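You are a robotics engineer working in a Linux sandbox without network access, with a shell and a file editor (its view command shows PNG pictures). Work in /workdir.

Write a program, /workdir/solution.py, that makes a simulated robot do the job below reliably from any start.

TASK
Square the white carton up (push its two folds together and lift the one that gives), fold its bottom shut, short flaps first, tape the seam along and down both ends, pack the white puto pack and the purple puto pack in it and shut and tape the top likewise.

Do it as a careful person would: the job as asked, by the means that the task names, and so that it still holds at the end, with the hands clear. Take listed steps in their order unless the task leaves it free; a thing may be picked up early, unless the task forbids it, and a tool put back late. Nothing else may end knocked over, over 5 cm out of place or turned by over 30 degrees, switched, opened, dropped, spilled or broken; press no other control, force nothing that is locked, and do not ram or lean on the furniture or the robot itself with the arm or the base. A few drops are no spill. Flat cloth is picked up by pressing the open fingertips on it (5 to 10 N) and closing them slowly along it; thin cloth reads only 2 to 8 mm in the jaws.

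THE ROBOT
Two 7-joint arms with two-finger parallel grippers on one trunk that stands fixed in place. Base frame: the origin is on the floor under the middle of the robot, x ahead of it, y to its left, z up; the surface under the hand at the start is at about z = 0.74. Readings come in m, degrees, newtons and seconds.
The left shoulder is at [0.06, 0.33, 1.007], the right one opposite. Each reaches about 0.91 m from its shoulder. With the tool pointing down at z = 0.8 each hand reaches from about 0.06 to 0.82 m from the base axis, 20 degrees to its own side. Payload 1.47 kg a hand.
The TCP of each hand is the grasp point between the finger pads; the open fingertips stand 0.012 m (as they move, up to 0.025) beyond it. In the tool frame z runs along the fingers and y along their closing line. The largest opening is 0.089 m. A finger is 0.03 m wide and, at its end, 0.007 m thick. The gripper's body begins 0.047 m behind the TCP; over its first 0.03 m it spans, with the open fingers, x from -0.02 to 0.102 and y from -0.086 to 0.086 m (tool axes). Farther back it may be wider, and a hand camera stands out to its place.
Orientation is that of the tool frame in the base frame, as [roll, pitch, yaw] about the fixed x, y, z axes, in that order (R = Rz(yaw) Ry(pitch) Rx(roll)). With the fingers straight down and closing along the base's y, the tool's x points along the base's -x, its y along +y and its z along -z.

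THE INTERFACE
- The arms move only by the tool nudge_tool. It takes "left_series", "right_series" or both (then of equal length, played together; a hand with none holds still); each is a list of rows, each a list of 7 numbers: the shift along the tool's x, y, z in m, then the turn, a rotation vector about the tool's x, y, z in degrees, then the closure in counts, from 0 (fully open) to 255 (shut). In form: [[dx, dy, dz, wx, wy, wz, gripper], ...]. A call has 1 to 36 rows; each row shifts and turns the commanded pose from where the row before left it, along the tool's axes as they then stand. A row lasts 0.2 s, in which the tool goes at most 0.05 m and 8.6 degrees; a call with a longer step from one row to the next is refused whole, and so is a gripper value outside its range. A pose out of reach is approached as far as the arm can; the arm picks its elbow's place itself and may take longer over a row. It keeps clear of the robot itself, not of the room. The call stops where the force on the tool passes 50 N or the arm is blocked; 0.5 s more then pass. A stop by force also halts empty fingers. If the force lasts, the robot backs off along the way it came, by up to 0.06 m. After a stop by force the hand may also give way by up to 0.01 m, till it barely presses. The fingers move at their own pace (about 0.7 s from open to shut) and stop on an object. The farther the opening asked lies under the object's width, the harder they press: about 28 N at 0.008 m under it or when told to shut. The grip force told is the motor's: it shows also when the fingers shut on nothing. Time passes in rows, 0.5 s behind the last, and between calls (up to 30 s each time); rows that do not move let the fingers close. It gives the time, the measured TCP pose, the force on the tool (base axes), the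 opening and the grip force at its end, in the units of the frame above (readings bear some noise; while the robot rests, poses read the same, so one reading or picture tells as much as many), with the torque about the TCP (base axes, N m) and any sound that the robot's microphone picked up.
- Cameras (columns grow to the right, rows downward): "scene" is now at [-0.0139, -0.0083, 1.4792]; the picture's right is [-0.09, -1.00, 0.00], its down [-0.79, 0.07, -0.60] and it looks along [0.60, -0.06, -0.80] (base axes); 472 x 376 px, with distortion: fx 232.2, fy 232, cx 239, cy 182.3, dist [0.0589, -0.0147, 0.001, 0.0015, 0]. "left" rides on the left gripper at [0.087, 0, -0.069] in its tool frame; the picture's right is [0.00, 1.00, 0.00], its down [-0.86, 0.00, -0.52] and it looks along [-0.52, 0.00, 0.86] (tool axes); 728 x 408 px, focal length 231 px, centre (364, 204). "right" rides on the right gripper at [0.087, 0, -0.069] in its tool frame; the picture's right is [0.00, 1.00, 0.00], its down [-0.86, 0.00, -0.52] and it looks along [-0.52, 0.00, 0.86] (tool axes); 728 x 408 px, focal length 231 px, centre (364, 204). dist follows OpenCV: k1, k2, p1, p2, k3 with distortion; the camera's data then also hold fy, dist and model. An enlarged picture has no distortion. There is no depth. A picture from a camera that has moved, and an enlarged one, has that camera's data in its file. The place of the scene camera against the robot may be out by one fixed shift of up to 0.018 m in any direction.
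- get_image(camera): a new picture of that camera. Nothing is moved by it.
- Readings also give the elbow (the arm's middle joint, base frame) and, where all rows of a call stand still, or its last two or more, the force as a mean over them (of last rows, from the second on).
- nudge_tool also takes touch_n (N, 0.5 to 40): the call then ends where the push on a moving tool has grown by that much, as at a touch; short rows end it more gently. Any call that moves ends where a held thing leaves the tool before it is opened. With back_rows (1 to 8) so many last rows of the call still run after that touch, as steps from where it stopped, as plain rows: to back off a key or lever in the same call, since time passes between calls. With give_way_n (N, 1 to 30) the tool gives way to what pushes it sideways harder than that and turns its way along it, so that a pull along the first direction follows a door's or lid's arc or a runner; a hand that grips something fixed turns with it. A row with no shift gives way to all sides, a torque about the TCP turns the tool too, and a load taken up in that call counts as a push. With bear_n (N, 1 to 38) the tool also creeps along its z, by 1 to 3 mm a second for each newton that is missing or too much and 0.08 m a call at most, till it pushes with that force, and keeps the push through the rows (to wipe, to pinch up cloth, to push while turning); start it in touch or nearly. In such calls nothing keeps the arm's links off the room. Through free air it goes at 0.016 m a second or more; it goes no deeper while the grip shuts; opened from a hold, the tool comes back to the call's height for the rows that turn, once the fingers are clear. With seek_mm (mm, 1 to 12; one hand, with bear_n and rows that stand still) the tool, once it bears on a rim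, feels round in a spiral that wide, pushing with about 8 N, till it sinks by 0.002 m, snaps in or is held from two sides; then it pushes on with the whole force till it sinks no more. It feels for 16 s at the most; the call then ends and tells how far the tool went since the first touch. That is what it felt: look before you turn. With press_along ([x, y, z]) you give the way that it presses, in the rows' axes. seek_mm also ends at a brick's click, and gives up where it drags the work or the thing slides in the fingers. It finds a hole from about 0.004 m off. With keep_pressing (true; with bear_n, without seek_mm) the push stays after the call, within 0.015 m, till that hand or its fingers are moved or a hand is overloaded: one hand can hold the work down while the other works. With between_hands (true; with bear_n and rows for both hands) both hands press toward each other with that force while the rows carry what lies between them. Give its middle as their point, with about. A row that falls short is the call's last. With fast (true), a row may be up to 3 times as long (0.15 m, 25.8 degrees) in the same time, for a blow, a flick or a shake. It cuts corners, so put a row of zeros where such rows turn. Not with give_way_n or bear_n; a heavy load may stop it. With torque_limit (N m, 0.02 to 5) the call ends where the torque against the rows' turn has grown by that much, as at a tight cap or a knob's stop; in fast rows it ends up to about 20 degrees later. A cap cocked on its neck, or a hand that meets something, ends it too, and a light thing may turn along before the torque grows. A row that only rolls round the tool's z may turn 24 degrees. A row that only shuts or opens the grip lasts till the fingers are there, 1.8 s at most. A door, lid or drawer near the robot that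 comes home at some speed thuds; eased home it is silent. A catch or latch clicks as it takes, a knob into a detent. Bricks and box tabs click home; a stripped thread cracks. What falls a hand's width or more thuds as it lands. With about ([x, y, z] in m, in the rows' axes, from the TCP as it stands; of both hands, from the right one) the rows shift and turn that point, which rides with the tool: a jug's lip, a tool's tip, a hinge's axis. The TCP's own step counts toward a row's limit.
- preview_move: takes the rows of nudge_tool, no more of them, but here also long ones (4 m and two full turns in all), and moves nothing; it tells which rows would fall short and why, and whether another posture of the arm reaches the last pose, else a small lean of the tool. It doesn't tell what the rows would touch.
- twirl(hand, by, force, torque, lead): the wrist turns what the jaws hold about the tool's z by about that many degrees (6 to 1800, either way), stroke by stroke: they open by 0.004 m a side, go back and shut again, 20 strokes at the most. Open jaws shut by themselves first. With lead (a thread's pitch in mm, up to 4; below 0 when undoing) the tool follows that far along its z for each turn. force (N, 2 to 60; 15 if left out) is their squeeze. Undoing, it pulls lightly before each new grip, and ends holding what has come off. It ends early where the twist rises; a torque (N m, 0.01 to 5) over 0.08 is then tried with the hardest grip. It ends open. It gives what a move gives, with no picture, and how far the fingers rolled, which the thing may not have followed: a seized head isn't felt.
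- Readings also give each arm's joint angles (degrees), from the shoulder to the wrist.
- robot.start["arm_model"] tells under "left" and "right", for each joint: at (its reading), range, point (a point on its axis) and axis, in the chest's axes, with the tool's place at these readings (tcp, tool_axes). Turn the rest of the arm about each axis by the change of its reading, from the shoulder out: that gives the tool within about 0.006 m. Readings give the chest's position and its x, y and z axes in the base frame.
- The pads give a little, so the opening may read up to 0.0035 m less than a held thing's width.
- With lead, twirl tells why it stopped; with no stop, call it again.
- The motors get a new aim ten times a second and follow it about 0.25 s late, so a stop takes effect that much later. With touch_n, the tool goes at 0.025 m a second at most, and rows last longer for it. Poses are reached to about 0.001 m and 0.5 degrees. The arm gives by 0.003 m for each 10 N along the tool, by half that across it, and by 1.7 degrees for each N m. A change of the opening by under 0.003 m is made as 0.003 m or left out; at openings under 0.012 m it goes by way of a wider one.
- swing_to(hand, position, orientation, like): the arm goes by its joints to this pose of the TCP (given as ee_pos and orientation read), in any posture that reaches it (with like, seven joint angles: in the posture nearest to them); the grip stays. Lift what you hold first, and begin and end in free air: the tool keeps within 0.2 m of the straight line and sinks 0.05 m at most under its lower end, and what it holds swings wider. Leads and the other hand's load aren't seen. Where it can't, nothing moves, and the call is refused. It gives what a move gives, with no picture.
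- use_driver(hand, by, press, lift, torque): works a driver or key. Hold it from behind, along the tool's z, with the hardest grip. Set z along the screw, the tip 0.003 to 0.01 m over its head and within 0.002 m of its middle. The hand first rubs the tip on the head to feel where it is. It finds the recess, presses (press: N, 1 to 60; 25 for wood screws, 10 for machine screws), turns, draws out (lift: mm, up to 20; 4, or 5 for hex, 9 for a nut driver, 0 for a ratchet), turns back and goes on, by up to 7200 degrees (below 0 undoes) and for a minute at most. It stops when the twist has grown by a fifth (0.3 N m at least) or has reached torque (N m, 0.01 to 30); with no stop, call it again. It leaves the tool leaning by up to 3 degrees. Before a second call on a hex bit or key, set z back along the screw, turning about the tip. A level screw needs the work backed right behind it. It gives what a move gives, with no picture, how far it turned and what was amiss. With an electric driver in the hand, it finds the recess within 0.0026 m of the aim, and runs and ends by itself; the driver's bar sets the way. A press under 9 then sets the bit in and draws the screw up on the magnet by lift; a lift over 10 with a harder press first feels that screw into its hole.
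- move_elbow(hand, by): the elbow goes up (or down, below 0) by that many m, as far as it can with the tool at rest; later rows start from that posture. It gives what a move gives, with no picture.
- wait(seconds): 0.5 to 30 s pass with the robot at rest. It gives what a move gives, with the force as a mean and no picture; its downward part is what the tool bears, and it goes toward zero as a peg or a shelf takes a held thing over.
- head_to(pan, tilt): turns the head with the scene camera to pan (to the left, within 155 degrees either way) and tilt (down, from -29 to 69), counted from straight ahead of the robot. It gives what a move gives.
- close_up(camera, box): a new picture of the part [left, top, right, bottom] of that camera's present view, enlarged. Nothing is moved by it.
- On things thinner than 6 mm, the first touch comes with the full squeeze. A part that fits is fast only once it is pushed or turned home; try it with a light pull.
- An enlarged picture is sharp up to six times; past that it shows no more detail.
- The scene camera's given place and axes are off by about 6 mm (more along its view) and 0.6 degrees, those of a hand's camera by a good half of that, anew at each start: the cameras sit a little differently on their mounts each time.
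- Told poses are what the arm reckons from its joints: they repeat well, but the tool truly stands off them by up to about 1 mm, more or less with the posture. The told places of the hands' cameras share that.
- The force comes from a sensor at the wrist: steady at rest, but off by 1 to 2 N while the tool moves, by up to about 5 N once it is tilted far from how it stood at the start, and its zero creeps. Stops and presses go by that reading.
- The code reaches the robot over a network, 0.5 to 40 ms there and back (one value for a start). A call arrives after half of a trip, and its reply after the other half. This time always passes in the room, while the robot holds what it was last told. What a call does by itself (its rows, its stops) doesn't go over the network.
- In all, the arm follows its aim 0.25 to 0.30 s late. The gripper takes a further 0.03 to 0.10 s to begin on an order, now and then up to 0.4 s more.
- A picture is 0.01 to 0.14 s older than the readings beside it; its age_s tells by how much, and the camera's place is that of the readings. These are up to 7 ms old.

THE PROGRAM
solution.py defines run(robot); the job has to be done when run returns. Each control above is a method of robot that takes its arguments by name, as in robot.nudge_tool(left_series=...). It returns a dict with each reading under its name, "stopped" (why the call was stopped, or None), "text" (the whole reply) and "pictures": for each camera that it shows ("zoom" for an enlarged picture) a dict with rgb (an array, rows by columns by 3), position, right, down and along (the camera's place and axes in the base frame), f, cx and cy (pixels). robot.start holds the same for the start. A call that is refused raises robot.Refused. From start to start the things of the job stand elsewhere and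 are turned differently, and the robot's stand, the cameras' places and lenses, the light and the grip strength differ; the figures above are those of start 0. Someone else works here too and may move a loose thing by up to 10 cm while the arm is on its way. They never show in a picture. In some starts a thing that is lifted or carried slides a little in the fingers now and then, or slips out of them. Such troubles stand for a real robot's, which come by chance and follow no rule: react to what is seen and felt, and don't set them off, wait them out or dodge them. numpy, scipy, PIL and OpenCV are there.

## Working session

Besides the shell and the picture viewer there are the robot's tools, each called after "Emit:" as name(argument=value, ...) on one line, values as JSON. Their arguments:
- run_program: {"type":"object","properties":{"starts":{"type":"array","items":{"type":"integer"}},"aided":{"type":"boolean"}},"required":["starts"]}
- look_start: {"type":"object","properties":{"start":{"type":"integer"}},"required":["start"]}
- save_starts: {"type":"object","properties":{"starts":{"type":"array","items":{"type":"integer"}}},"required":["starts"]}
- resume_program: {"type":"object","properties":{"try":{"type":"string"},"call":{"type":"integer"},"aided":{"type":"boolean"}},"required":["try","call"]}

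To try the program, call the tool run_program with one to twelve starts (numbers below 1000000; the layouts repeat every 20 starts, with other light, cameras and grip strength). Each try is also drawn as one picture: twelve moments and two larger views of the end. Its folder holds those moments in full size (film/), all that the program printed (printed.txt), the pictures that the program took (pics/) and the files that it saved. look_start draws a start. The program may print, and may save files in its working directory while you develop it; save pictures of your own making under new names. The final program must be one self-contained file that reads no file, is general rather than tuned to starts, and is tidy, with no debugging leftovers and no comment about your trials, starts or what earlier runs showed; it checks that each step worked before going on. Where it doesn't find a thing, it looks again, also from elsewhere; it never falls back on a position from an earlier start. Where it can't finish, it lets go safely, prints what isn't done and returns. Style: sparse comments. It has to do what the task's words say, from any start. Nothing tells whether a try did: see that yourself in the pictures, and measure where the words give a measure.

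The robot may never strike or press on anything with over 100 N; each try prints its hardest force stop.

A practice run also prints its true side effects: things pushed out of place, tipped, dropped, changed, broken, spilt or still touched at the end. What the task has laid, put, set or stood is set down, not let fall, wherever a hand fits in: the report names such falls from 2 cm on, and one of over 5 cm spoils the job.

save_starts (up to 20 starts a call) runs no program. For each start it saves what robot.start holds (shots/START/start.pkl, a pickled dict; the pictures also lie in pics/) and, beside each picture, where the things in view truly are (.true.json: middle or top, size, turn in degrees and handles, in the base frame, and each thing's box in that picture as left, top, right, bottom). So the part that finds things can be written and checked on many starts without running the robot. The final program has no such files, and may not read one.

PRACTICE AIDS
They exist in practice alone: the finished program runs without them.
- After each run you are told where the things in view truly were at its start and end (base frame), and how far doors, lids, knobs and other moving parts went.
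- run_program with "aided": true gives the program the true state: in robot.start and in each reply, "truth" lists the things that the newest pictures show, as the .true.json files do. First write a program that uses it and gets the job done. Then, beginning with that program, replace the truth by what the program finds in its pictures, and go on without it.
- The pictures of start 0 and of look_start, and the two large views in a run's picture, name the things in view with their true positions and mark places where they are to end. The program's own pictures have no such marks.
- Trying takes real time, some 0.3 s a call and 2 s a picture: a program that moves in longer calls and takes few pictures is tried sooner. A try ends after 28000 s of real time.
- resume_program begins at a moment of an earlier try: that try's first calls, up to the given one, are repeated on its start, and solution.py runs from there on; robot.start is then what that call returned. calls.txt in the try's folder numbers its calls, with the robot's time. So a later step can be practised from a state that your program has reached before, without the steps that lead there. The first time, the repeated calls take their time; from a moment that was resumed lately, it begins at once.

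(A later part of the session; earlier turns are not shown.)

```bash
cd /workdir && cat dev/src/a_motion.py
```

```text
import itertools

import cv2
import numpy as np
from scipy import ndimage
from scipy.spatial.transform import Rotation

X, Y, Z = np.eye(3)
HANDS = ("left", "right")
SIDE = {"left": 1, "right": -1}
TABLE = 0.74
OPENING = 0.0887
ELBOW_BOUND = -0.54           # the right elbow stays left of this, off the wall
TIP = 0.0245                  # shut fingertips beyond the TCP


class Trouble(Exception):
    """A step did not come out as it should."""


def vec(*a):
    return np.array(a, float)


def unit(a):
    return a / np.linalg.norm(a)


def cos(deg):
    return np.cos(np.radians(deg))


def sin(deg):
    return np.sin(np.radians(deg))


def turn(axis, deg):
    return Rotation.from_rotvec(unit(axis) * np.radians(deg)).as_matrix()


def heading(deg):
    return vec(cos(deg), sin(deg), 0)


def wrap(deg, period=360):
    return (deg + period / 2) % period - period / 2


def frame(z, x):
    z = unit(z)
    x = unit(x - z * (x @ z))
    return np.column_stack([x, np.cross(z, x), z])


def rotvec(R):
    return Rotation.from_matrix(R).as_rotvec()


def closure(gap):
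    return int(round(255 * (1 - gap / OPENING)))


class Arm:
    """Kinematics of one arm, to choose postures that last through a move."""

    def __init__(self, model, chest):
        self.zero = np.radians(model["at"])
        self.limits = np.radians(model["range"])
        self.points = np.array(model["point"]) + chest
        self.axes = np.array([unit(np.array(a, float)) for a in model["axis"]])
        self.tcp = np.array(model["tcp"]) + chest
        self.tool = np.array(model["tool_axes"]).T

    def chain(self, q):
        turns = Rotation.from_rotvec(self.axes * (q - self.zero)[:, None]).as_matrix()
        R, t, points, axes = np.eye(3), np.zeros(3), [], []
        for r, point, axis in zip(turns, self.points, self.axes):
            points.append(R @ point + t)
            axes.append(R @ axis)
            t, R = t + R @ (point - r @ point), R @ r
        return R @ self.tcp + t, R @ self.tool, np.array(points), np.array(axes)

    def step(self, q, p, R, elbow=Z):
        at, tool, points, axes = self.chain(q)
        J = np.vstack([np.cross(axes, at - points).T, 0.3 * axes.T])
        miss = np.r_[p - at, 0.3 * rotvec(R @ tool.T)]
        size = np.linalg.norm(miss)
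        dq = J.T @ np.linalg.solve(J @ J.T + 1e-4 * np.eye(6), miss * min(1, 0.1 / (size + 1e-9)))
        idle = np.linalg.svd(J)[2][-1]
        rise = idle[:3] @ np.cross(axes[:3], points[3] - points[:3]) @ elbow
        return dq, size, idle * np.clip(3 * rise, -0.1, 0.1)

    def solve(self, q, p, R, elbow):
        """A posture near q for the pose, with the elbow drawn that way."""
        for i in range(50):
            dq, miss, drift = self.step(q, p, R, elbow)
            q = np.clip(q + dq + drift * (i < 42), *self.limits.T)
        return q if miss < 0.002 else None

    def room(self, q):
        """Degrees to the nearest joint limit; less with a straight wrist or the elbow near wall or mast."""
        limit = np.degrees(np.minimum(q - self.limits[:, 0], self.limits[:, 1] - q)).min()
        x, y, _ = self.chain(q)[2][3]
        return min(limit, 8 + abs(np.degrees(q[5])), 500 * (y - ELBOW_BOUND), 500 * (np.hypot(x + 0.08, y) - 0.1))

    def follow(self, q, poses):
        """The posture after these poses, and the least room on the way."""
        p0, R0 = self.chain(q)[:2]
        margin = 90.0
        for p, R, *_ in poses:
            w = rotvec(R @ R0.T)
            n = 1 + int(max(np.linalg.norm(p - p0) / 0.04, np.linalg.norm(w) / 0.15))
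            for s in np.arange(1, n + 1) / n:
                for _ in range(3):
                    dq, miss, _ = self.step(q, p0 + s * (p - p0), Rotation.from_rotvec(s * w).as_matrix() @ R0)
                    q = q + dq
                margin = min(margin, self.room(q) if miss < 0.003 else -90)
            if margin < 0:
                break
            p0, R0 = p, R
        return q, margin


class Hands:
    """Moves the tools through poses (position, axes[, closure]) of the base frame."""

    def __init__(self, robot):
        self.robot, self.now = robot, robot.start
        chest = vec(*robot.start["chest position"])
        self.arms = {h: Arm(robot.start["arm_model"][h], chest) for h in HANDS}
        self.aim = {h: self.pose(h) for h in HANDS}
        self.grip = {h: max(0, closure(self.gap(h))) for h in HANDS}
        self.zero = {h: vec(*self.now[h + "_wrist_force"]) for h in HANDS}
        self.load = dict.fromkeys(HANDS)

    def pose(self, h):
        R = Rotation.from_euler("xyz", self.now[h + "_orientation"], degrees=True).as_matrix()
        return vec(*self.now[h + "_ee_pos"]), R

    def force(self, h):
        return vec(*self.now[h + "_wrist_force"]) - self.zero[h]

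    def tare(self, *hands):
        for h in hands:
            self.zero[h] = vec(*self.now[h + "_wrist_force"])

    def heard(self, sound):
        return any(line.startswith("heard") and sound in line for line in self.now["text"].splitlines())

    def gap(self, h):
        return self.now[h + "_finger_gap"]

    def joints(self, h):
        return np.radians(self.now[h + "_joint angles"])

    def wait(self, seconds):
        self.now = self.robot.wait(seconds=seconds)

    def rows(self, paths, step, twist):
        rows, at = {h: [] for h in paths}, dict(self.aim)
        for stage in zip(*paths.values()):
            legs, n = {}, 1
            for h, (p, R, *grip) in zip(paths, stage):
                self.grip[h] = grip[0] if grip else self.grip[h]
                p0, R0 = at[h]
                legs[h], at[h] = (R0, p - p0, rotvec(R0.T @ R)), (p, R)
                n = max(n, np.linalg.norm(p - p0) / step, np.degrees(np.linalg.norm(legs[h][2])) / twist)
            n = int(np.ceil(n - 1e-6))
            for h, (R0, shift, w) in legs.items():
                for i in range(n):
                    R = R0 @ Rotation.from_rotvec(w * i / n).as_matrix()
                    rows[h].append([*(R.T @ shift / n).tolist(), *np.degrees(w / n).tolist(), self.grip[h]])
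        return rows, at

    def move(self, paths, step=0.03, twist=7.0, touch=None):
        """Plays the hands' paths together. Returns whether a touch of that force ended them."""
        rows, end = self.rows(paths, step, twist)
        began = {h: (self.aim[h][0], np.linalg.norm(self.force(h))) for h in paths}
        count = len(next(iter(rows.values())))
        size = -(-count // -(-count // 36))
        for i in range(0, count, size):
            series = {h + "_series": r[i:i + size] for h, r in rows.items()}
            self.now = self.robot.nudge_tool(**series, **({"touch_n": touch} if touch else {}))
            stopped, short = self.now["stopped"], "out of reach" in self.now["text"]
            if stopped or short:
                break
        self.aim = {**end, **{h: self.pose(h) for h in paths if stopped or short}}
        if stopped and touch and "as much as was asked" in stopped:
            return True
        if stopped and "left the tool" in stopped:
            if not any(self.load[h] for h in paths):
                return self.move(paths, step, twist, touch)
            self.load.update(dict.fromkeys(paths))
        if stopped or short:
            raise Trouble(stopped or "an arm fell short of its aim")
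        for h, (start, load) in began.items():
            if max(load, np.linalg.norm(self.force(h))) < 3:
                self.trim(h, end[h][0] - start)
        return False

    def trim(self, h, way):
        """Rows are relative, so a miss after a long free move shows how the aim is really turned."""
        (p, R), at = self.aim[h], self.pose(h)[0]
        if np.linalg.norm(way) > 0.06 and np.linalg.norm(at - p) > 0.0012:
            self.aim[h] = at, Rotation.from_rotvec(np.cross(way, at - p) / (way @ way + 0.02)).as_matrix() @ R

    def go(self, h, *path, **how):
        return self.move({h: path}, **how)

    def shift(self, shifts, **how):
        return self.move({h: [(self.aim[h][0] + d, self.aim[h][1])] for h, d in shifts.items()}, **how)

    def bear(self, h, way, force, give):
        """Presses on until the tool pushes that way with the force; it gives by about so many mm per N."""
        for _ in range(10):
            lack = force + self.force(h) @ way
            if lack < 1.5:
                return
            self.shift({h: way * min(lack * give / 1000, 0.004)}, step=0.003)
        raise Trouble(f"the {h} hand finds nothing to bear on")

    def close(self, h, grip):
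        self.go(h, (*self.aim[h], grip))

    def swing(self, h, p, R, q):
        angles = Rotation.from_matrix(R).as_euler("xyz", degrees=True)
        try:
            self.now = self.robot.swing_to(hand=h, position=p.tolist(), orientation=angles.tolist(),
                                           like=np.degrees(q).tolist())
        except self.robot.Refused as why:
            raise Trouble(f"the {h} arm can't swing there: {why}")
        if self.now["stopped"] or np.linalg.norm(self.pose(h)[0] - p) > 0.01:
            self.aim[h] = self.pose(h)
            raise Trouble(self.now["stopped"] or f"the {h} arm's swing fell short")
        self.aim[h] = (p, R)
        rise = self.arms[h].chain(q)[2][3, 2] - self.now[h + "_elbow"][2]
        if abs(rise) > 0.025:
            self.now = self.robot.move_elbow(hand=h, by=rise)

    def posture(self, h, path):
        """A posture at the path's start, elbow high, from which the arm can follow all of it."""
        arm, best = self.arms[h], (0, None)
        for aside, roll in itertools.product((0, 20, -20, 40, -40), (0, -110, 110)):
            q = arm.solve(np.radians([0, 0, 0, 110, 0, 70, roll]), *path[0][:2], cos(aside) * Z + sin(aside) * Y)
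            margin = -90 if q is None else arm.follow(q, path)[1]
            if margin > best[0] + 2:
                best = (margin, q)
            if best[0] > 18:
                break
        if best[1] is None:
            raise Trouble(f"out of the {h} arm's reach")
        return best

    def travel(self, paths):
        """Goes through free air to the start of each path: straight if the posture stays good."""
        straight = {}
        for h, path in paths.items():
            arm, (margin, q) = self.arms[h], self.posture(h, path)
            reached, room = arm.follow(self.joints(h), path[:1])
            room = min(room, arm.follow(reached, path)[1])
            drop = arm.chain(q)[2][3, 2] - arm.chain(reached)[2][3, 2]
            if room < min(15, margin - 3) or drop > 0.02:
                self.swing(h, *path[0][:2], q)
            p, R, *grip = path[0]
            if not (np.allclose(p, self.aim[h][0]) and np.allclose(R, self.aim[h][1]) and grip in ([], [self.grip[h]])):
                straight[h] = path[:1]
        if straight:
            self.move(straight, step=0.04, twist=8.0)
        self.tare(*paths)
```

```bash
cd /workdir && cat dev/src/b_truth.py dev/src/d_log.py dev/build.sh dev/exp.py 2>/dev/null; cat dev/data.py dev/cam.py dev/looks.py
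```

```text
class Box:
    HEIGHTS = {"lying": 0.078, "inverted": 0.1255, "upright": 0.0515}

    def __init__(self, centre, yaw, stance):
        self.centre, self.yaw, self.stance = vec(centre[0], centre[1], TABLE), yaw, stance
        self.far, self.left = heading(yaw), heading(yaw + 90)
        self.height = self.HEIGHTS[stance]
        self.top = self.centre + (self.height + 0.05) * Z
        self.face = self.top + 0.0015 * Z


class Eyes:
    def __init__(s, robot, hands):
        s.robot, s.hands, s.T, s.fresh = robot, hands, {}, set()
        s.take(robot.start); s.n = 0
    def take(s, r):
        for t in r.get('truth') or []:
            s.T[t['name']] = t; s.fresh.add(t['name'])
    def shots(s, cams, label, prior=None):
        import pickle
        s.fresh = set(); pics = {}
        for c in cams:
            r = s.robot.get_image(camera=c); s.take(r); p = dict(r['pictures'][c])
            p['rgb'] = cv2.imencode('.png', np.asarray(p['rgb']))[1]; pics[c] = p
        if isinstance(prior, Box): prior = (prior.centre, prior.yaw, prior.stance)
        s.n += 1
        pickle.dump(dict(label=label, where=_where(), prior=prior, pics=pics, truth=dict(s.T), fresh=s.fresh,
                         now={k: v for k, v in s.hands.now.items() if k.startswith(('left_', 'right_', 'time'))}), open(f'look{s.n:03d}.pkl', 'wb'))
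    def state(s):
        ab = lambda n: ''.join(w[0] for w in n.split()[2:4])
        c = s.T.get('white carton', {})
        print('     T', ' '.join(f"{ab(n)}={t['now']:.0f}" for n, t in sorted(s.T.items(), key=lambda a: ab(a[0])[::-1])
              if 'now' in t and n in s.fresh and abs(t['now']) > 1.5 and ab(n) != 'bw'), *((c.get('centre'), c.get('yaw'), c.get('tilt')) if 'white carton' in s.fresh else ()))
    def peek(s):
        if PEEK:
            s.fresh = set(); s.take(s.robot.close_up(camera='scene', box=[150, 90, 350, 250])); s.state()
    def P(s, n): return vec(*s.T['white carton ' + n]['centre'])
    def thing(s, n):
        t = s.T[n]; print('     ', n, t['centre'], t['yaw'], t.get('tilt'), '' if n in s.fresh else 'STALE'); return vec(*t['centre'][:2], TABLE), t['yaw']
    def _flat(s):
        a, b = s.P('left wall'), s.P('back wall'); u = unit((b - a) * [1, 1, 0])
        c = a + 0.111 * u; c[2] = TABLE
        return c, np.degrees(np.arctan2(u[1], u[0]))
    def survey(s):
        s.shots(['scene', 'left', 'right'], 'survey')
        return s._flat(), {n: s.thing(n + ' puto pack') for n in PACKS}, s.thing('red tape gun')
    def flat(s, old):
        s.shots(['scene', 'left', 'right'], 'flat', old); f = s._flat()
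        print('     flat', *f, 'wanted', *old)
        return f
    def pack(s, n, old):
        s.shots(['left'], 'pack ' + n, old); return s.thing(n + ' puto pack')
    def gun(s, old):
        s.shots(['right'], 'gun', old); return s.thing('red tape gun')
    def gun_in_hand(s):
        s.shots(['right'], 'held'); t = s.T['red tape gun']
        p, R = s.hands.pose('right'); G = R @ HELD.T
        print('     held', (G.T @ (vec(*t['centre']) - p) + HANDLE).round(4), t['yaw'], t.get('tilt'))
    def carton(s, old, label='carton'):
        s.shots(['left', 'right', 'scene'], label, old); s.state()
        a, b = s.P('left wall'), s.P('right wall')
        if not {'white carton left wall', 'white carton right wall'} <= s.fresh:
            print('STALE')
            if label == 'moved': return old
        d = a - b
        if d[1] < 0: d = -d
        yaw = np.degrees(np.arctan2(d[1], d[0])) - 90
        if old.stance != 'lying' and 'white carton' in s.fresh: yaw = wrap(s.T['white carton']['yaw'] + 90, 180)
        print('     box', ((a + b) / 2).round(4), round(yaw, 1))
        return Box((a + b) / 2, yaw, old.stance)
    def moved(s, old):
        return np.linalg.norm(s.carton(old, 'moved').centre - old.centre) > 0.012


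import inspect
np.set_printoptions(precision=3, suppress=True, linewidth=200)
PEEK = False
import builtins, traceback
_LOG = None
def print(*a, **k):
    global _LOG
    if __name__ == 'solution': return builtins.print(*a, **k)
    _LOG = _LOG or open('log.txt', 'w')
    builtins.print(*a, **k, file=_LOG, flush=True)
def guarded(fn):
    def run(robot):
        try: fn(robot)
        except Exception as e:
            print(traceback.format_exc()); builtins.print('FAILED', repr(e)[:200], [f'{f.name}:{f.lineno}' for f in traceback.extract_tb(e.__traceback__)][-5:])
    return run
def _where():
    f = [x for x in inspect.stack(0) if x.frame.f_locals.get('self').__class__.__name__ == 'Job']
    return f"{f[0].function}:{f[0].lineno}" if f else ''
def _logged(fn):
    def w(self, *a, **k):
        hs = [a[0]] if isinstance(a[0], str) else list(a[0])
        try:
            return fn(self, *a, **k)
        finally:
            n = self.now; o = f"{n['time']:.0f} {_where()} {'SW' if fn.__name__ == 'swing' else ''}"
            for h in hs:
                p = self.pose(h)[0]; e = (p - self.aim[h][0]) * 1000
                o += f" {h[0]}{p} F{self.force(h)}" + (f" e{e.round(0)}" if np.linalg.norm(e) > 2 else '')
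                if fn.__name__ == 'swing' or k.get('step') == 0.04: o += f" q{np.degrees(self.joints(h)).round(0)}"
            extra = [l for l in n.get('text', '').split('\n') if not l.startswith(('time', 'left_', 'right_', 'chest', 'head', 'stopped', 'truth')) and 'joints allow' not in l and l.strip()]
            if extra: o += ' !! ' + ' | '.join(extra)[:400]
            print(' '.join(o.replace('. ', ' ').replace('.]', ']').replace('[ ', '[').split()), (n['stopped'] or '').replace('the force on the tool changed by as much as was asked', 'touch').replace('stopped in ', '').split(';')[0][:90], n.get('sound') or '')
    return w
Hands.move = _logged(Hands.move); Hands.swing = _logged(Hands.swing)
_init = Hands.__init__
def _hands(self, robot):
    if 'arm_model' not in robot.start: robot.start['arm_model'] = ARM_MODEL
    _init(self, robot)
    for h in HANDS:
        if self.now[h + '_grip_force'] > 5: self.grip[h] = 255 if self.gap(h) < 0.04 else 125
Hands.__init__ = _hands
ARM_MODEL = {"left": {"at": [40.29, -7.44, -11.89, 121.38, -1.65, 65.94, -150.81], "range": [[-175.0, 175.0], [-116.0, 118.0], [-175.0, 175.0], [-3.0, 181.0], [-175.0, 175.0], [-95.0, 178.0], [-175.0, 175.0]], "point": [[0.06, 0.33, 0.0], [0.06, 0.33, 0.0], [0.031, 0.3545, 0.2905], [0.0769, 0.3299, 0.2972], [0.3786, 0.164, 0.2281], [0.3786, 0.164, 0.2281], [0.4449, 0.1269, 0.1311]], "axis": [[0.0, 0.0, -1.0], [0.6466, 0.7628, 0.0], [0.0988, -0.0838, -0.9916], [0.477, 0.8785, -0.0267], [-0.7971, 0.4452, 0.4081], [0.4874, 0.8732, -0.0004], [0.0006, 0.0001, 1.0]], "slides": [False, False, False, False, False, False, False], "tcp": [0.4448, 0.1269, -0.0187], "tool_axes": [[-1.0, -0.0004, 0.0006], [-0.0004, 1.0, -0.0001], [-0.0006, -0.0001, -1.0]]}, "right": {"at": [81.35, -31.15, -48.09, 121.83, -23.01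, 80.95, -138.48], "range": [[-175.0, 175.0], [-116.0, 118.0], [-175.0, 175.0], [-3.0, 181.0], [-175.0, 175.0], [-95.0, 178.0], [-175.0, 175.0]], "point": [[0.06, -0.33, 0.0], [0.06, -0.33, 0.0], [0.0372, -0.4798, 0.2508], [0.0804, -0.456, 0.2689], [0.362, -0.2469, 0.2853], [0.362, -0.2469, 0.2853], [0.4189, -0.1966, 0.1883]], "axis": [[0.0, 0.0, 1.0], [-0.9886, 0.1504, 0.0], [-0.0778, -0.5114, 0.8558], [-0.5646, 0.7301, 0.3849], [0.7391, 0.6548, -0.1578], [-0.6633, 0.7484, -0.0012], [0.0004, -0.0012, -1.0]], "slides": [False, False, False, False, False, False, False], "tcp": [0.419, -0.1968, 0.0385], "tool_axes": [[-1.0, -0.0004, -0.0004], [-0.0004, 1.0, -0.0012], [0.0004, -0.0012, -1.0]]}}
#!/bin/bash
# build.sh eyes-part : solution.py for practice = motion + eyes + job + log + dev/exp.py
cd /workdir; cat dev/src/a_motion.py dev/src/${1:-b_truth}.py dev/src/c_job.py dev/src/d_log.py dev/exp.py > solution.py; python3 -m py_compile solution.py


@guarded
def run(robot):
    Job(robot).whole()
import sys,pickle,glob,cv2,numpy as np,re
sys.path.insert(0,'/workdir/dev')
from looks import load,sheet
def files(pat='*'):
    return sorted(f for p in pat.split(',') for f in glob.glob(f'/workdir/runs/{p}*/look*.pkl'))
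_IDX='/workdir/dev/idx.pkl'
def index(pat='*'):
    try: I=pickle.load(open(_IDX,'rb'))
    except Exception: I={}
    n=len(I)
    for f in files(pat):
        if f not in I:
            d=pickle.load(open(f,'rb')); I[f]=dict(label=d['label'],where=d['where'].split(':')[0],stance=d['prior'][2] if d['prior'] and len(d['prior'])==3 else None)
    if len(I)>n: pickle.dump(I,open(_IDX,'wb'))
    return {f:I[f] for f in files(pat)}
def pick(label,pat='*',**k):
    return [f for f,i in index(pat).items() if re.match(label,i['label']) and all(i[a]==b for a,b in k.items())]
def name(f): return f.split('/')[-2].replace('_start','.')+'#'+f[-7:-4].lstrip('0')
def byname(n):
    a,b=n.split('#'); return f"/workdir/runs/{a.replace('.','_start')}/look{int(b):03d}.pkl"
def C(L,n): return np.array(L['truth'][n]['centre'])
def flat(L):
    a,b=C(L,'white carton left wall'),C(L,'white carton back wall'); u=(b-a)*[1,1,0]; u/=np.linalg.norm(u); c=a+.111*u; c[2]=.74
    return c,np.degrees(np.arctan2(u[1],u[0]))
def box(L):
    a,b=C(L,'white carton left wall'),C(L,'white carton right wall'); d=a-b
    if d[1]<0: d=-d
    return (a+b)/2,np.degrees(np.arctan2(d[1],d[0]))-90
import json,numpy as np,cv2
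np.set_printoptions(precision=4,suppress=True,linewidth=160)
def load(f):
    c=json.load(open(f[:-4]+'.json')); c={k:(np.array(v) if isinstance(v,list) else v) for k,v in c.items()}
    c['rgb']=cv2.imread(f)[...,::-1].copy(); return c
def ray(c,u,v):
    x,y=(u-c['cx'])/c['f'],(v-c['cy'])/c.get('fy',c['f'])
    if 'dist' in c:
        x,y=cv2.undistortPoints(np.array([[[x,y]]],float),np.eye(3),c['dist'])[0,0]
    d=c['along']+x*c['right']+y*c['down']; return d/np.linalg.norm(d)
def onz(c,u,v,z):
    d=ray(c,u,v); return c['position']+d*(z-c['position'][2])/d[2]
def tri(obs):
    A=np.zeros((3,3));b=np.zeros(3)
    for c,u,v in obs:
        d=ray(c,u,v);P=np.eye(3)-np.outer(d,d);A+=P;b+=P@c['position']
    return np.linalg.solve(A,b)
def proj(c,P):
    P=np.asarray(P,float)-c['position']; x=P@c['right']/(P@c['along']); y=P@c['down']/(P@c['along'])
    if 'dist' in c:
        k1,k2,p1,p2,k3=c['dist']; r2=x*x+y*y; k=1+k1*r2+k2*r2*r2
        x,y=x*k+2*p1*x*y+p2*(r2+2*x*x),y*k+p1*(r2+2*y*y)+2*p2*x*y
    return np.stack([c['cx']+c['f']*x,c['cy']+c.get('fy',c['f'])*y],-1)
import sys,pickle,glob,cv2,numpy as np
def load(f):
    d=pickle.load(open(f,'rb'))
    for p in d['pics'].values(): p['rgb']=cv2.imdecode(p['rgb'],1)
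    return d
def sheet(ims,cols,w,out='/workdir/dev/m.png'):
    ims=[(cv2.resize(i,(w,int(i.shape[0]*w/i.shape[1])),interpolation=cv2.INTER_AREA if w<i.shape[1] else cv2.INTER_CUBIC),t) for i,t in ims]
    H=max(i.shape[0] for i,_ in ims); M=np.zeros(((len(ims)+cols-1)//cols*H,cols*w,3),np.uint8)
    for k,(i,t) in enumerate(ims):
        i=np.ascontiguousarray(i[...,::-1]); cv2.putText(i,t,(3,14),0,0.5,(0,255,255),1); M[k//cols*H:k//cols*H+i.shape[0],k%cols*w:k%cols*w+w]=i
    cv2.imwrite(out,M)
if __name__=='__main__':
    d=sorted(glob.glob(f'/workdir/runs/*{sys.argv[1]}'))[-1]
    if len(sys.argv)==2:
        for f in sorted(glob.glob(d+'/look*.pkl')):
            L=pickle.load(open(f,'rb')); print(f[-7:-4],L['label'],round(L['now']['time']),end='; ')
    else:
        ims=[]
        for a in sys.argv[4:]:
            n,c=a.rstrip('lrs'),a.lstrip('0123456789') or 'lrs'; L=load(f'{d}/look{int(n):03d}.pkl')
            ims+=[(p['rgb'],f"{n} {L['label']} {k}") for k,p in L['pics'].items() if k[0] in c]
        sheet(ims,int(sys.argv[2]),int(sys.argv[3]))
```

```bash
cd /workdir && sed -n 1,260p dev/src/c_job.py
```

```text
PACKS = ("white", "purple")
ROLLER = vec(0.1415, -0.0505, 0.030)      # in the gun's frame: x to the nose, z off its plate
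HANDLE = vec(-0.058, -0.017, 0.0294)
END, TAIL = 0.113, 0.051
WALL, TOP = 6.0, 7.0                      # the roller's press in N
TAPING_POSTURE, BRACING_POSTURE = (46, -54, -28, 140, -38, 48, -156), (-22, 100, 100, 85, -50, 72, -68)
FORWARD = frame(-Z, X)                    # tool down, its camera on the far side
TAKEN, HELD = turn(Y, -40) @ FORWARD, turn(Y, -46.5) @ FORWARD


def by_tip(point, R, *grip, tip=TIP):
    return (point - tip * R[:, 2], R, *grip)


def leaning(out, lean, x):
    """The tool pointing down with its body leaning towards out."""
    return frame(-cos(lean) * Z - sin(lean) * out, x)


class Job:
    def __init__(self, robot):
        self.hands = Hands(robot)
        self.eyes = Eyes(robot, self.hands)
        self.home = self.carrying = None

    # ---- looking

    def watch_pose(self, h, at):
        out = SIDE[h] * Y
        return vec(at[0], max(at[1], -0.16), 1.08) + 0.26 * out, leaning(out, 15, out), 0

    def look(self):
        self.hands.travel({h: [self.watch_pose(h, self.box.centre)] for h in HANDS})
        self.box = self.eyes.carton(self.box)
        return self.box

    def approach(self, paths):
        self.hands.travel(paths)
        if self.eyes.moved(self.box):
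            raise Trouble("the carton has been moved")

    def survey(self):
        self.hands.shift({h: (1.12 - self.hands.aim[h][0][2]) * Z for h in HANDS})
        self.hands.travel({h: [self.watch_pose(h, (0.42, -0.08))] for h in HANDS})
        self.flat, self.packs, self.gun = self.eyes.survey()
        self.spot = vec(np.clip(self.flat[0][0] - 0.02, 0.41, 0.50), -0.16, TABLE)
        self.bench = vec(min(self.spot[0], 0.48), -0.09, TABLE)
        (x, y, _), yaw = self.gun
        self.stand = vec(np.clip(x, 0.49, 0.56), min(y, max(y - 0.07, -0.5)), TABLE), 5.0

    # ---- the packs

    def take_pack(self, name, height, offset=0.0):
        """Grips a pack with the TCP that high over its foot; returns the tool's axes."""
        hands = self.hands
        for _ in range(4):
            centre, yaw = self.packs[name]
            R = frame(-Z, heading(wrap(yaw - 20, 180) + 20))
            hands.travel({"left": [(centre + 0.17 * Z, R, 0), (centre + height * Z, R)]})
            self.packs[name] = self.eyes.pack(name, self.packs[name])
            if np.linalg.norm(self.packs[name][0] - centre) < 0.015:
                break
        centre, yaw = self.packs[name]
        R = frame(-Z, heading(wrap(yaw - 20, 180) + 20))
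        grasp = centre + height * Z - offset * R[:, 0]
        hands.go("left", (centre + 0.08 * Z, R))
        if hands.go("left", (grasp + 0.01 * Z, R), (grasp, R), touch=5, step=0.005):
            raise Trouble(f"a finger came down on the {name} pack")
        hands.close("left", 125)
        if abs(hands.gap("left") - 0.055) > 0.005:
            raise Trouble(f"missed the {name} pack")
        hands.load["left"], self.held_at = name, height
        return R

    def set_pack(self, to):
        hands, name = self.hands, self.hands.load["left"]
        p, R = hands.aim["left"]
        high = max(p[2], TABLE + self.held_at + 0.07)
        hands.go("left", (vec(*p[:2], high), R), (vec(*to[:2], high), FORWARD), (to + (self.held_at + 0.02) * Z, FORWARD))
        hands.go("left", (to + (self.held_at - 0.004) * Z, FORWARD), touch=2.5, step=0.005)
        hands.load["left"] = None
        hands.close("left", 0)
        hands.shift({"left": 0.14 * Z})
        self.packs[name] = (to, 0.0)

    def park(self, name, y):
        self.take_pack(name, 0.031)
        self.set_pack(vec(self.bench[0] - 0.03, y, TABLE))

    def pack(self, name, side):
        """Lowers a pack beside a long wall, rolled and weaving so that the gripper passes between the flaps."""
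        hands, box = self.hands, self.look()
        R = self.take_pack(name, 0.053, 0.012)
        out = side * box.far
        rolled = leaning(-out, 18, -box.left)
        edge = box.centre + 0.006 * Z + 0.0165 * out + 0.012 * box.left
        low = edge + 0.028 * (cos(18) * out + sin(18) * Z) - 0.053 * rolled[:, 2]
        way = [(low + up * Z - inward * out, rolled)
               for up, inward in ((0.2, 0.007), (0.075, 0.007), (0.06, 0.014), (0.03, 0.014), (0.018, 0.002), (-0.001, 0))]
        hands.go("left", (hands.aim["left"][0] + 0.2 * Z, R))
        self.approach({"left": way})
        hands.go("left", *way[1:], touch=6, step=0.005)
        if hands.pose("left")[0][2] > low[2] + 0.02:
            hands.go("left", way[1], way[0], step=0.015)
            raise Trouble(f"the {name} pack caught on its way in")
        hands.load["left"] = None
        hands.close("left", closure(0.064))
        hands.shift({"left": 0.008 * Z})
        # The lower finger pushes the pack against the wall while the other passes over its lid.
        hands.close("left", closure(0.033))
        if hands.gap("left") > 0.04:
            hands.close("left", closure(0.064))
        hands.go("left", way[3], way[2], way[0], step=0.015)

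    # ---- squaring

    def slide_flat(self):
        """Drags the flat carton under two fingertips until it lies square in front of the robot."""
        hands, (centre, yaw) = self.hands, self.flat
        place, swivel = self.bench - 0.03 * Y, wrap(-90 - yaw)

        def at(h, s, z):
            line = heading(yaw + np.clip(swivel / 2, -25, 25) + swivel * np.clip(1.4 * s - 0.4, 0, 1))
            middle = centre + (place - centre) * min(1, 1.6 * s) - 0.0005 * abs(swivel) * sin(180 * s) * X
            return by_tip(middle - SIDE[h] * 0.11 * line + z * Z, leaning(-SIDE[h] * line, 8, np.cross(Z, line)), 255)

        stages = np.linspace(0, 1, 13)
        hands.travel({h: [at(h, 0, 0.15)] + [at(h, s, 0.01) for s in stages[::2]] for h in HANDS})
        self.flat = self.eyes.flat(self.flat)
        if np.linalg.norm(self.flat[0] - centre) > 0.015:
            raise Trouble("the flat carton has been moved")
        hands.move({h: [at(h, 0, 0.018)] for h in HANDS})
        height = {}
        for h in HANDS:
            if not hands.go(h, at(h, 0, 0.002), touch=2.5, step=0.002):
                raise Trouble("the flat carton isn't under the fingers")
            height[h] = hands.aim[h][0][2] - at(h, 0, 0)[0][2] - 0.002
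        hands.move({h: [at(h, 0, height[h])] for h in HANDS})
        hands.move({h: [at(h, s, height[h]) for s in stages] for h in HANDS}, step=0.012, twist=3)
        hands.move({h: [at(h, 1, 0.12)] for h in HANDS})
        hands.travel({h: [self.watch_pose(h, place)] for h in HANDS})
        self.flat = self.eyes.flat((place, -90.0))

    def square(self):
        hands = self.hands
        centre, yaw = self.flat
        u = heading(yaw)
        v = np.cross(Z, u)

        def finger(h, point, lean):
            return by_tip(point, leaning(-SIDE[h] * u, lean, v), 255)

        lean = {"left": 8, "right": 10}
        beside = {h: centre - SIDE[h] * 0.203 * u for h in HANDS}
        hands.travel({h: [finger(h, beside[h] + z * Z, lean[h]) for z in (0.12, 0)] for h in HANDS})
        self.flat = self.eyes.flat(self.flat)
        if np.linalg.norm(self.flat[0] - centre) > 0.012:
            raise Trouble("the flat carton has been moved")
        hands.move({h: [finger(h, beside[h] + 0.008 * Z, lean[h])] for h in HANDS})
        for h in HANDS:
            hands.shift({h: -0.014 * Z}, touch=3, step=0.002)
        hands.shift({"left": 0.012 * u + 0.0003 * Z, "right": 0.0055 * Z}, step=0.004)
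        if not hands.shift({"right": -0.03 * u}, touch=4, step=0.002):
            raise Trouble("the flat carton isn't between the fingers")
        (stop, Rl), (start, Rr) = hands.aim["left"], hands.aim["right"]
        toe = stop + TIP * Rl[:, 2]

        def fold(angle, press):
            return start + 0.15 * ((cos(angle) - cos(2)) * u + (sin(angle) - sin(2)) * Z) - press * (cos(angle) * u + sin(angle) * Z), Rr

        hands.go("right", fold(2, 0.004), fold(7, 0.006), fold(8, 0.011), step=0.003)
        self.eyes.peek()
        arc = ((15, 0.010, 8), (25, 0.007, 8), (40, 0.004, 8), (55, 0.003, 18), (70, 0.002, 27), (82, 0.002, 35), (92, 0.003, 41))
        hands.move({"right": [fold(a, press) for a, press, _ in arc],
                    "left": [finger("left", toe + 0.008 * (sin(tilt) - sin(8)) * Z, tilt) for *_, tilt in arc]}, step=0.008, twist=3)
        self.eyes.peek()
        press = 0.003
        while hands.force("right")[2] < 7:
            press += 0.001
            if press > 0.012:
                raise Trouble("the carton's fold slipped off the finger")
            hands.go("right", fold(92, press))
        hands.shift({"left": -0.04 * u + 0.02 * Z}, step=0.01)
        hands.shift({"left": -0.14 * u + 0.16 * Z})
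        hands.go("right", *[fold(a, press) for a in range(96, 121, 4)], step=0.006)
        hands.go("right", *[fold(a, press) for a in (125, 130, 135, 140, 145)], step=0.002, touch=5)
        self.eyes.peek()
        hands.wait(8)
        hands.go("right", *[fold(a, -0.002) for a in (130, 120, 110, 100, 90, 80)], step=0.008)
        hands.shift({"right": 0.03 * u + 0.08 * Z})
        self.box = Box(centre - 0.075 * u, yaw + 90, "lying")

    # ---- turning over

    def carry(self, stance, place):
        """Squeezes the carton by its ends and brings it to the place; for a new stance its near side turns up."""
        hands, box, after = self.hands, self.look(), Box(place, 0.0, stance)
        roll = 90 * (stance != box.stance)
        if not roll and np.linalg.norm(box.centre - place) < 0.012 and abs(box.yaw) < 4:
            return
        lifted = max(box.height, after.height) + (0.055 if roll else 0.002)
        middle = box.centre + (box.height + 0.008) * Z - (0.015 if roll and stance == "upright" else 0) * box.far
        aim = turn(box.left, -0.37 * roll) @ -Z

        def pinch(h, half, up=0.0):
            out = SIDE[h] * box.left
            R = frame(cos(42) * aim - sin(42) * out, out)
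            return middle + half * out + up * Z - R @ vec(-0.014, 0, 0.0238), R, 110

        def carried(pose, s, height):
            R = turn(Z, -box.yaw * s) @ turn(box.left, roll * s)
            centre = box.centre + s * (after.centre - box.centre) + height * Z
            return centre + R @ (pose[0] - box.centre - box.height * Z), R @ pose[1]

        stages = np.linspace(0, 1, 16)
        self.approach({h: [pinch(h, 0.18, 0.16), pinch(h, 0.15, 0.04), pinch(h, 0.125)]
                       + [carried(pinch(h, 0.11), s, lifted) for s in stages[::3]] for h in HANDS})
        hands.move({h: [pinch(h, 0.15, 0.04), pinch(h, 0.13)] for h in HANDS})
        if not hands.move({h: [pinch(h, 0.10)] for h in HANDS}, touch=3, step=0.003):
            raise Trouble("the carton isn't between the hands")
        hands.shift({h: -0.0035 * SIDE[h] * box.left for h in HANDS})
        held = dict(hands.aim)
        over = min(lifted, after.height + 0.008)
        hands.move({h: [carried(held[h], s, lifted) for s in stages] + [carried(held[h], 1, over)] for h in HANDS},
                   step=0.02, twist=6.1)
        hands.move({h: [carried(held[h], 1, after.height - (0.006 if roll else 0))] for h in HANDS}, touch=2, step=0.002)
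        hands.shift({h: 0.012 * SIDE[h] * after.left for h in HANDS}, step=0.004)
        hands.shift({h: 0.04 * SIDE[h] * after.left + 0.14 * Z for h in HANDS})
        self.box = after

    # ---- flaps

    def fold_short(self):
        hands, box = self.hands, self.look()

        def finger(h, angle, clear=0.0, reach=0.048):
            out = SIDE[h] * box.left
            R = leaning(out, 15, out)
            normal, along = cos(angle) * out + sin(angle) * Z, cos(angle) * Z - sin(angle) * out
            hinge = box.top + 0.1115 * out - 0.003 * Z
            return by_tip(hinge + reach * along + normal * (0.0015 + clear + 0.016 * abs(R[:, 0] @ normal)), R, 255)

        self.approach({h: [finger(h, 0, 0.03, 0.11), finger(h, 120)] for h in HANDS})
        hands.move({h: [finger(h, 0, 0.025)] for h in HANDS})
        hands.move({h: [finger(h, a) for a in range(0, 121, 10)] for h in HANDS}, step=0.008)
        hands.wait(8)
        hands.move({h: [finger(h, a) for a in (105, 90, 75, 60)] for h in HANDS}, step=0.01)
        hands.shift({h: 0.1 * Z + 0.03 * SIDE[h] * box.left for h in HANDS})

    def on_edge(self, out, angle, press, lean, aside=0.0):
        """The shut fingertips bearing on a long flap's free edge."""
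        box = self.box
        R = leaning(out, lean, -box.far)
        edge = box.top + 0.0765 * out + 0.0755 * (cos(angle) * Z - sin(angle) * out)
        return by_tip(edge + aside * out + press * R[:, 2], R, 255)

    def fold_near(self):
        hands, box = self.hands, self.look()
```

```bash
cd /workdir && sed -n 260,500p dev/src/c_job.py
```

```text
        hands, box = self.hands, self.look()
        R = leaning(box.far, 10, box.far)
        hold = lambda z, aside=0.0: by_tip(box.top + 0.028 * box.far + aside * box.left + z * Z, R, 0, tip=0.0123)
        edge = lambda angle, press: self.on_edge(-box.far, angle, press, 25)
        self.approach({"left": [hold(0.12, 0.2), hold(0.055), hold(0)], "right": [edge(0, -0.05), edge(88, 0)]})
        hands.move({"left": [hold(0.055, 0.08), hold(0.05)], "right": [edge(0, -0.03), edge(0, -0.012)]})
        hands.go("left", hold(-0.011), step=0.01)
        hands.go("right", edge(0, 0.003), step=0.004)
        hands.go("right", *[edge(a, 0.003) for a in range(5, 31, 5)], step=0.004)
        self.eyes.peek()
        hands.go("left", hold(0.055), hold(0.06, 0.1), hold(0.12, 0.24))
        hands.go("right", *[edge(a, 0.003) for a in (36, 42, 50, 60, 70, 80)], step=0.007)
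        hands.wait(4)
        hands.go("right", *[edge(a, -0.002) for a in (70, 55, 40)], step=0.012)
        hands.shift({"right": 0.09 * Z})

    def fold_far(self):
        hands, box = self.hands, self.look()
        edge = lambda angle, press: self.on_edge(box.far, angle, press, 3, 0.004)
        self.approach({"right": [edge(0, -0.05), edge(88, 0)]})
        hands.go("right", edge(0, -0.012))
        hands.go("right", edge(0, 0.003), step=0.004)
        hands.go("right", *[edge(a, 0.003) for a in range(5, 86, 8)], step=0.006)
        hands.wait(4)
        hands.go("right", *[edge(a, -0.002) for a in (70, 55, 40)], step=0.012)
        hands.shift({"right": 0.09 * Z})

    # ---- the tape gun

    def gun_pose(self, tool, up=0.0, place=None):
        centre, yaw = place or self.gun
        return centre + turn(Z, yaw) @ HANDLE + up * Z, turn(Z, yaw) @ tool

    def carry_pose(self):
        return vec(self.spot[0], self.spot[1] - 0.15, 1.17), HELD

    def grip_gun(self, tool, *onward):
        hands = self.hands
        for _ in range(4):
            hands.travel({"right": [(*self.gun_pose(tool, 0.17), 130), self.gun_pose(tool), *onward]})
            expected, self.gun = self.gun, self.eyes.gun(self.gun)
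            if np.linalg.norm(self.gun[0] - expected[0]) < 0.015:
                break
        hands.go("right", self.gun_pose(tool, 0.055))
        if hands.go("right", self.gun_pose(tool), step=0.005, touch=6):
            raise Trouble("a finger came down on the tape gun")
        hands.close("right", 255)
        if abs(hands.gap("right") - 0.021) > 0.005:
            raise Trouble("missed the tape gun's handle")
        hands.load["right"], self.home = "gun", self.home or self.gun

    def leave_gun(self):
        hands = self.hands
        hands.load["right"] = None
        hands.close("right", 130)
        hands.shift({"right": -0.05 * hands.aim["right"][1][:, 2] + 0.01 * Z}, step=0.015)
        hands.shift({"right": 0.2 * Z})

    def slide_gun(self, place):
        """Slides the gun over the table by its handle."""
        if np.linalg.norm(place[0] - self.gun[0]) < 0.015 and abs(wrap(place[1] - self.gun[1])) < 8:
            return
        self.grip_gun(FORWARD, self.gun_pose(FORWARD, 0, place))
        self.hands.go("right", self.gun_pose(FORWARD, 0.001, place), step=0.012, twist=3)
        self.leave_gun()
        self.gun = place

    def take_gun(self):
        self.grip_gun(TAKEN, self.gun_pose(TAKEN, 0.3), self.carry_pose())
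        self.carrying = None
        self.hands.go("right", self.gun_pose(TAKEN, 0.3), self.carry_pose())
        self.carrying = self.hands.joints("right")
        self.eyes.gun_in_hand()

    def put_gun(self):
        hands, self.gun = self.hands, self.stand
        hands.swing("right", *self.carry_pose(), self.carrying)
        self.eyes.gun_in_hand()
        hands.go("right", self.gun_pose(TAKEN, 0.3), self.gun_pose(HELD, 0.06), self.gun_pose(HELD, 0.03))
        hands.go("right", self.gun_pose(HELD, -0.004), touch=3, step=0.003)
        self.leave_gun()

    # ---- taping

    def roller_at(self, along, up, tilt):
        """The roller's middle over the seam; the handle tilts from upright towards the left."""
        box = self.box
        G = frame(-box.far, -sin(tilt) * box.left - cos(tilt) * Z)
        return box.face + along * box.left + up * Z + self.bias - G @ (ROLLER - HANDLE), G @ HELD

    def pressing(self, along, up, tilt, facing, force):
        """The roller pressed on a point of the seam that faces so many degrees up from the left."""
        normal, limp = vec(cos(facing), sin(facing)), vec(cos(tilt - 9.5), -sin(tilt - 9.5))
        give = force * (0.0005 * normal + 0.0012 * limp * (limp @ normal))
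        return self.roller_at(*(vec(along, up) + 0.012 * normal - give), tilt)

    def roll(self, *stops, step=0.006):
        """Rolls through the stops and sets the press right at the last."""
        hands, (*_, tilt, facing, force) = self.hands, stops[-1]
        normal = cos(facing) * self.box.left + sin(facing) * Z
        give = 0.0005 + 0.0012 * cos(facing + tilt - 9.5) ** 2
        for _ in range(8):
            hands.go("right", *[self.pressing(*stop) for stop in stops], step=step, twist=4)
            lack = force - hands.force("right") @ normal
            if abs(lack) < 1.2:
                return
            self.bias, stops = self.bias - normal * np.clip(lack * give, -0.005, 0.005), stops[-1:]
        raise Trouble("the roller doesn't bear on the carton")

    def tape_first_end(self):
        hands, box = self.hands, self.box
        R = leaning(box.left, 11, box.left)
        hold = lambda z: by_tip(box.face + 0.03 * box.left + z * Z, R, 82, tip=0.021)
        self.approach({"left": [hold(0.12), hold(0)]})
        hands.go("left", hold(0.06))
        hands.go("left", hold(0), step=0.01)
        hands.bear("left", -Z, 13, 0.6)
        self.bias = np.zeros(3)
        start = self.roller_at(-END - 0.035, 0.06, -2)
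        hands.swing("right", *start, hands.arms["right"].solve(np.radians(TAPING_POSTURE), *start, 0 * Z))
        self.eyes.gun_in_hand()
        hands.go("right", self.roller_at(-END - 0.03, -TAIL, -2))
        hands.tare("right")
        self.roll((-END, -TAIL, -2, 180, WALL), step=0.004)
        self.roll((-END, -0.03, -2, 180, WALL))
        self.roll((-END, -0.008, -2, 180, WALL))
        corner = [(-END + 0.001, 0, -2, facing, WALL) for facing in (180, 150, 120, 90)]
        self.roll(*corner, (-END + 0.009, 0, -2, 90, TOP), step=0.003)
        self.roll((-0.08, 0, -2, 90, TOP))
        self.roll((-0.055, 0, -2, 90, TOP))
        self.eyes.peek()
        hands.shift({"left": 0.07 * Z + 0.03 * box.left})

    def tape_second_end(self):
        hands, box = self.hands, self.box
        out = heading(box.yaw + 55)
        R = leaning(out, 60, -out)
        hold = lambda z: by_tip(box.face + 0.045 * box.far + 0.035 * box.left + (z + 0.014) * Z, R, 255)
        aside = hold(0.07)[0] + 0.02 * box.far + 0.06 * box.left, R, 255
        ready = vec(aside[0][0], 0.18, 1.1), R, 255
        arm = hands.arms["left"]
        q = arm.solve(np.radians(BRACING_POSTURE), *hold(0)[:2], Y - 0.2 * Z)
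        hands.go("left", (ready[0] - 0.05 * X, hands.aim["left"][1], 255))
        hands.swing("left", *ready[:2], arm.follow(q, [aside, ready])[0])
        for along, tilt in ((-0.025, 9), (0.005, 20), (0.035, 30), (0.065, 40), (0.095, 50)):
            self.roll((along, 0, tilt, 90, TOP), step=0.012)
        hands.go("left", aside, hold(0.03), hold(0.008))
        hands.tare("left")
        hands.bear("left", -Z, 13, 0.7)
        self.roll((END - 0.003, 0, 50, 90, TOP))
        hands.go("right", self.roller_at(END + 0.018, 0.011, 50), step=0.005)
        # The wall's rim would jam the roller, so the tape is dabbed on past it.
        for up in (-0.003, -0.011, -0.02):
            hands.go("right", self.roller_at(END + 0.018, up, 50), step=0.005)
            self.roll((END, up, 50, 0, WALL), step=0.004)
            if up > -0.02:
                hands.go("right", self.roller_at(END + 0.018, up, 50), step=0.005)
        self.roll((END, -0.036, 50, 0, WALL))
        self.roll((END, -TAIL, 50, 0, WALL))
        for tilt, back in ((42, 0), (38, 0.002), (34, 0.005), (30, 0.008)):
            hands.go("right", self.pressing(END + back, -TAIL, tilt, 0, WALL), twist=3)
            if hands.heard("snap"):
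                break
        hands.go("right", self.roller_at(END + 0.035, -TAIL, 36), step=0.006)
        self.eyes.peek()
        hands.go("left", hold(0.03), aside, ready)
        hands.go("right", self.roller_at(END + 0.04, 0.06, 32), self.roller_at(0, 0.06, 10), self.roller_at(-END - 0.035, 0.06, -2))

    def tape(self):
        self.carry(self.box.stance, self.spot)
        self.look()
        self.take_gun()
        self.tape_first_end()
        self.tape_second_end()
        self.taped = True
        self.put_gun()

    # ---- the whole job

    def back_off(self):
        """Lifts the hands clear and puts down what they still hold."""
        hands = self.hands
        if abs(hands.gap("right") - 0.021) > 0.005:
            hands.load["right"] = None
        if abs(hands.gap("left") - 0.055) > 0.005:
            hands.load["left"] = None
        for h in HANDS:
            if not hands.load[h]:
                hands.shift({h: -0.03 * hands.aim[h][1][:, 2]}, step=0.01)
                hands.shift({h: max(0, 1.08 - hands.aim[h][0][2]) * Z + 0.03 * SIDE[h] * Y})
        if hands.load["left"]:
            self.set_pack(self.packs[hands.load["left"]][0])
        if hands.load["right"]:
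            self.put_gun()

    def attempt(self, step, *how):
        for left in (3, 2, 1, 0):
            try:
                return step(*how)
            except Trouble as why:
                print(f"{step.__name__}: {why}")
                self.back_off()
                if step == self.tape and self.taped:
                    return
                if not left:
                    raise

    def shut(self):
        self.taped = False
        for step in (self.fold_short, self.fold_near, self.fold_far, self.tape):
            self.attempt(step)

    def whole(self):
        self.attempt(self.survey)
        self.attempt(self.slide_gun, self.stand)
        for name, y in zip(sorted(PACKS, key=lambda n: -self.packs[n][0][1]), (0.48, 0.34)):
            self.attempt(self.park, name, y)
        self.attempt(self.slide_flat)
        self.attempt(self.square)
        self.attempt(self.carry, "inverted", self.bench)
        self.shut()
        self.attempt(self.carry, "lying", self.bench)
        self.attempt(self.carry, "upright", self.bench)
        self.attempt(self.pack, "white", 1)
        self.attempt(self.pack, "purple", -1)
        self.shut()
        self.attempt(self.slide_gun, self.home)
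        self.look()
```

```bash
cd /workdir && dev/build.sh && python3 dev/fake.py 1 4 2>&1 | tail -5; du -sh runs; df -h /workdir | tail -1
```

```text
1 604s 23 swings  []
4 624s 22 swings  []
1.1G	runs
/dev/vda        252G  2.6G   79G   4% /
```

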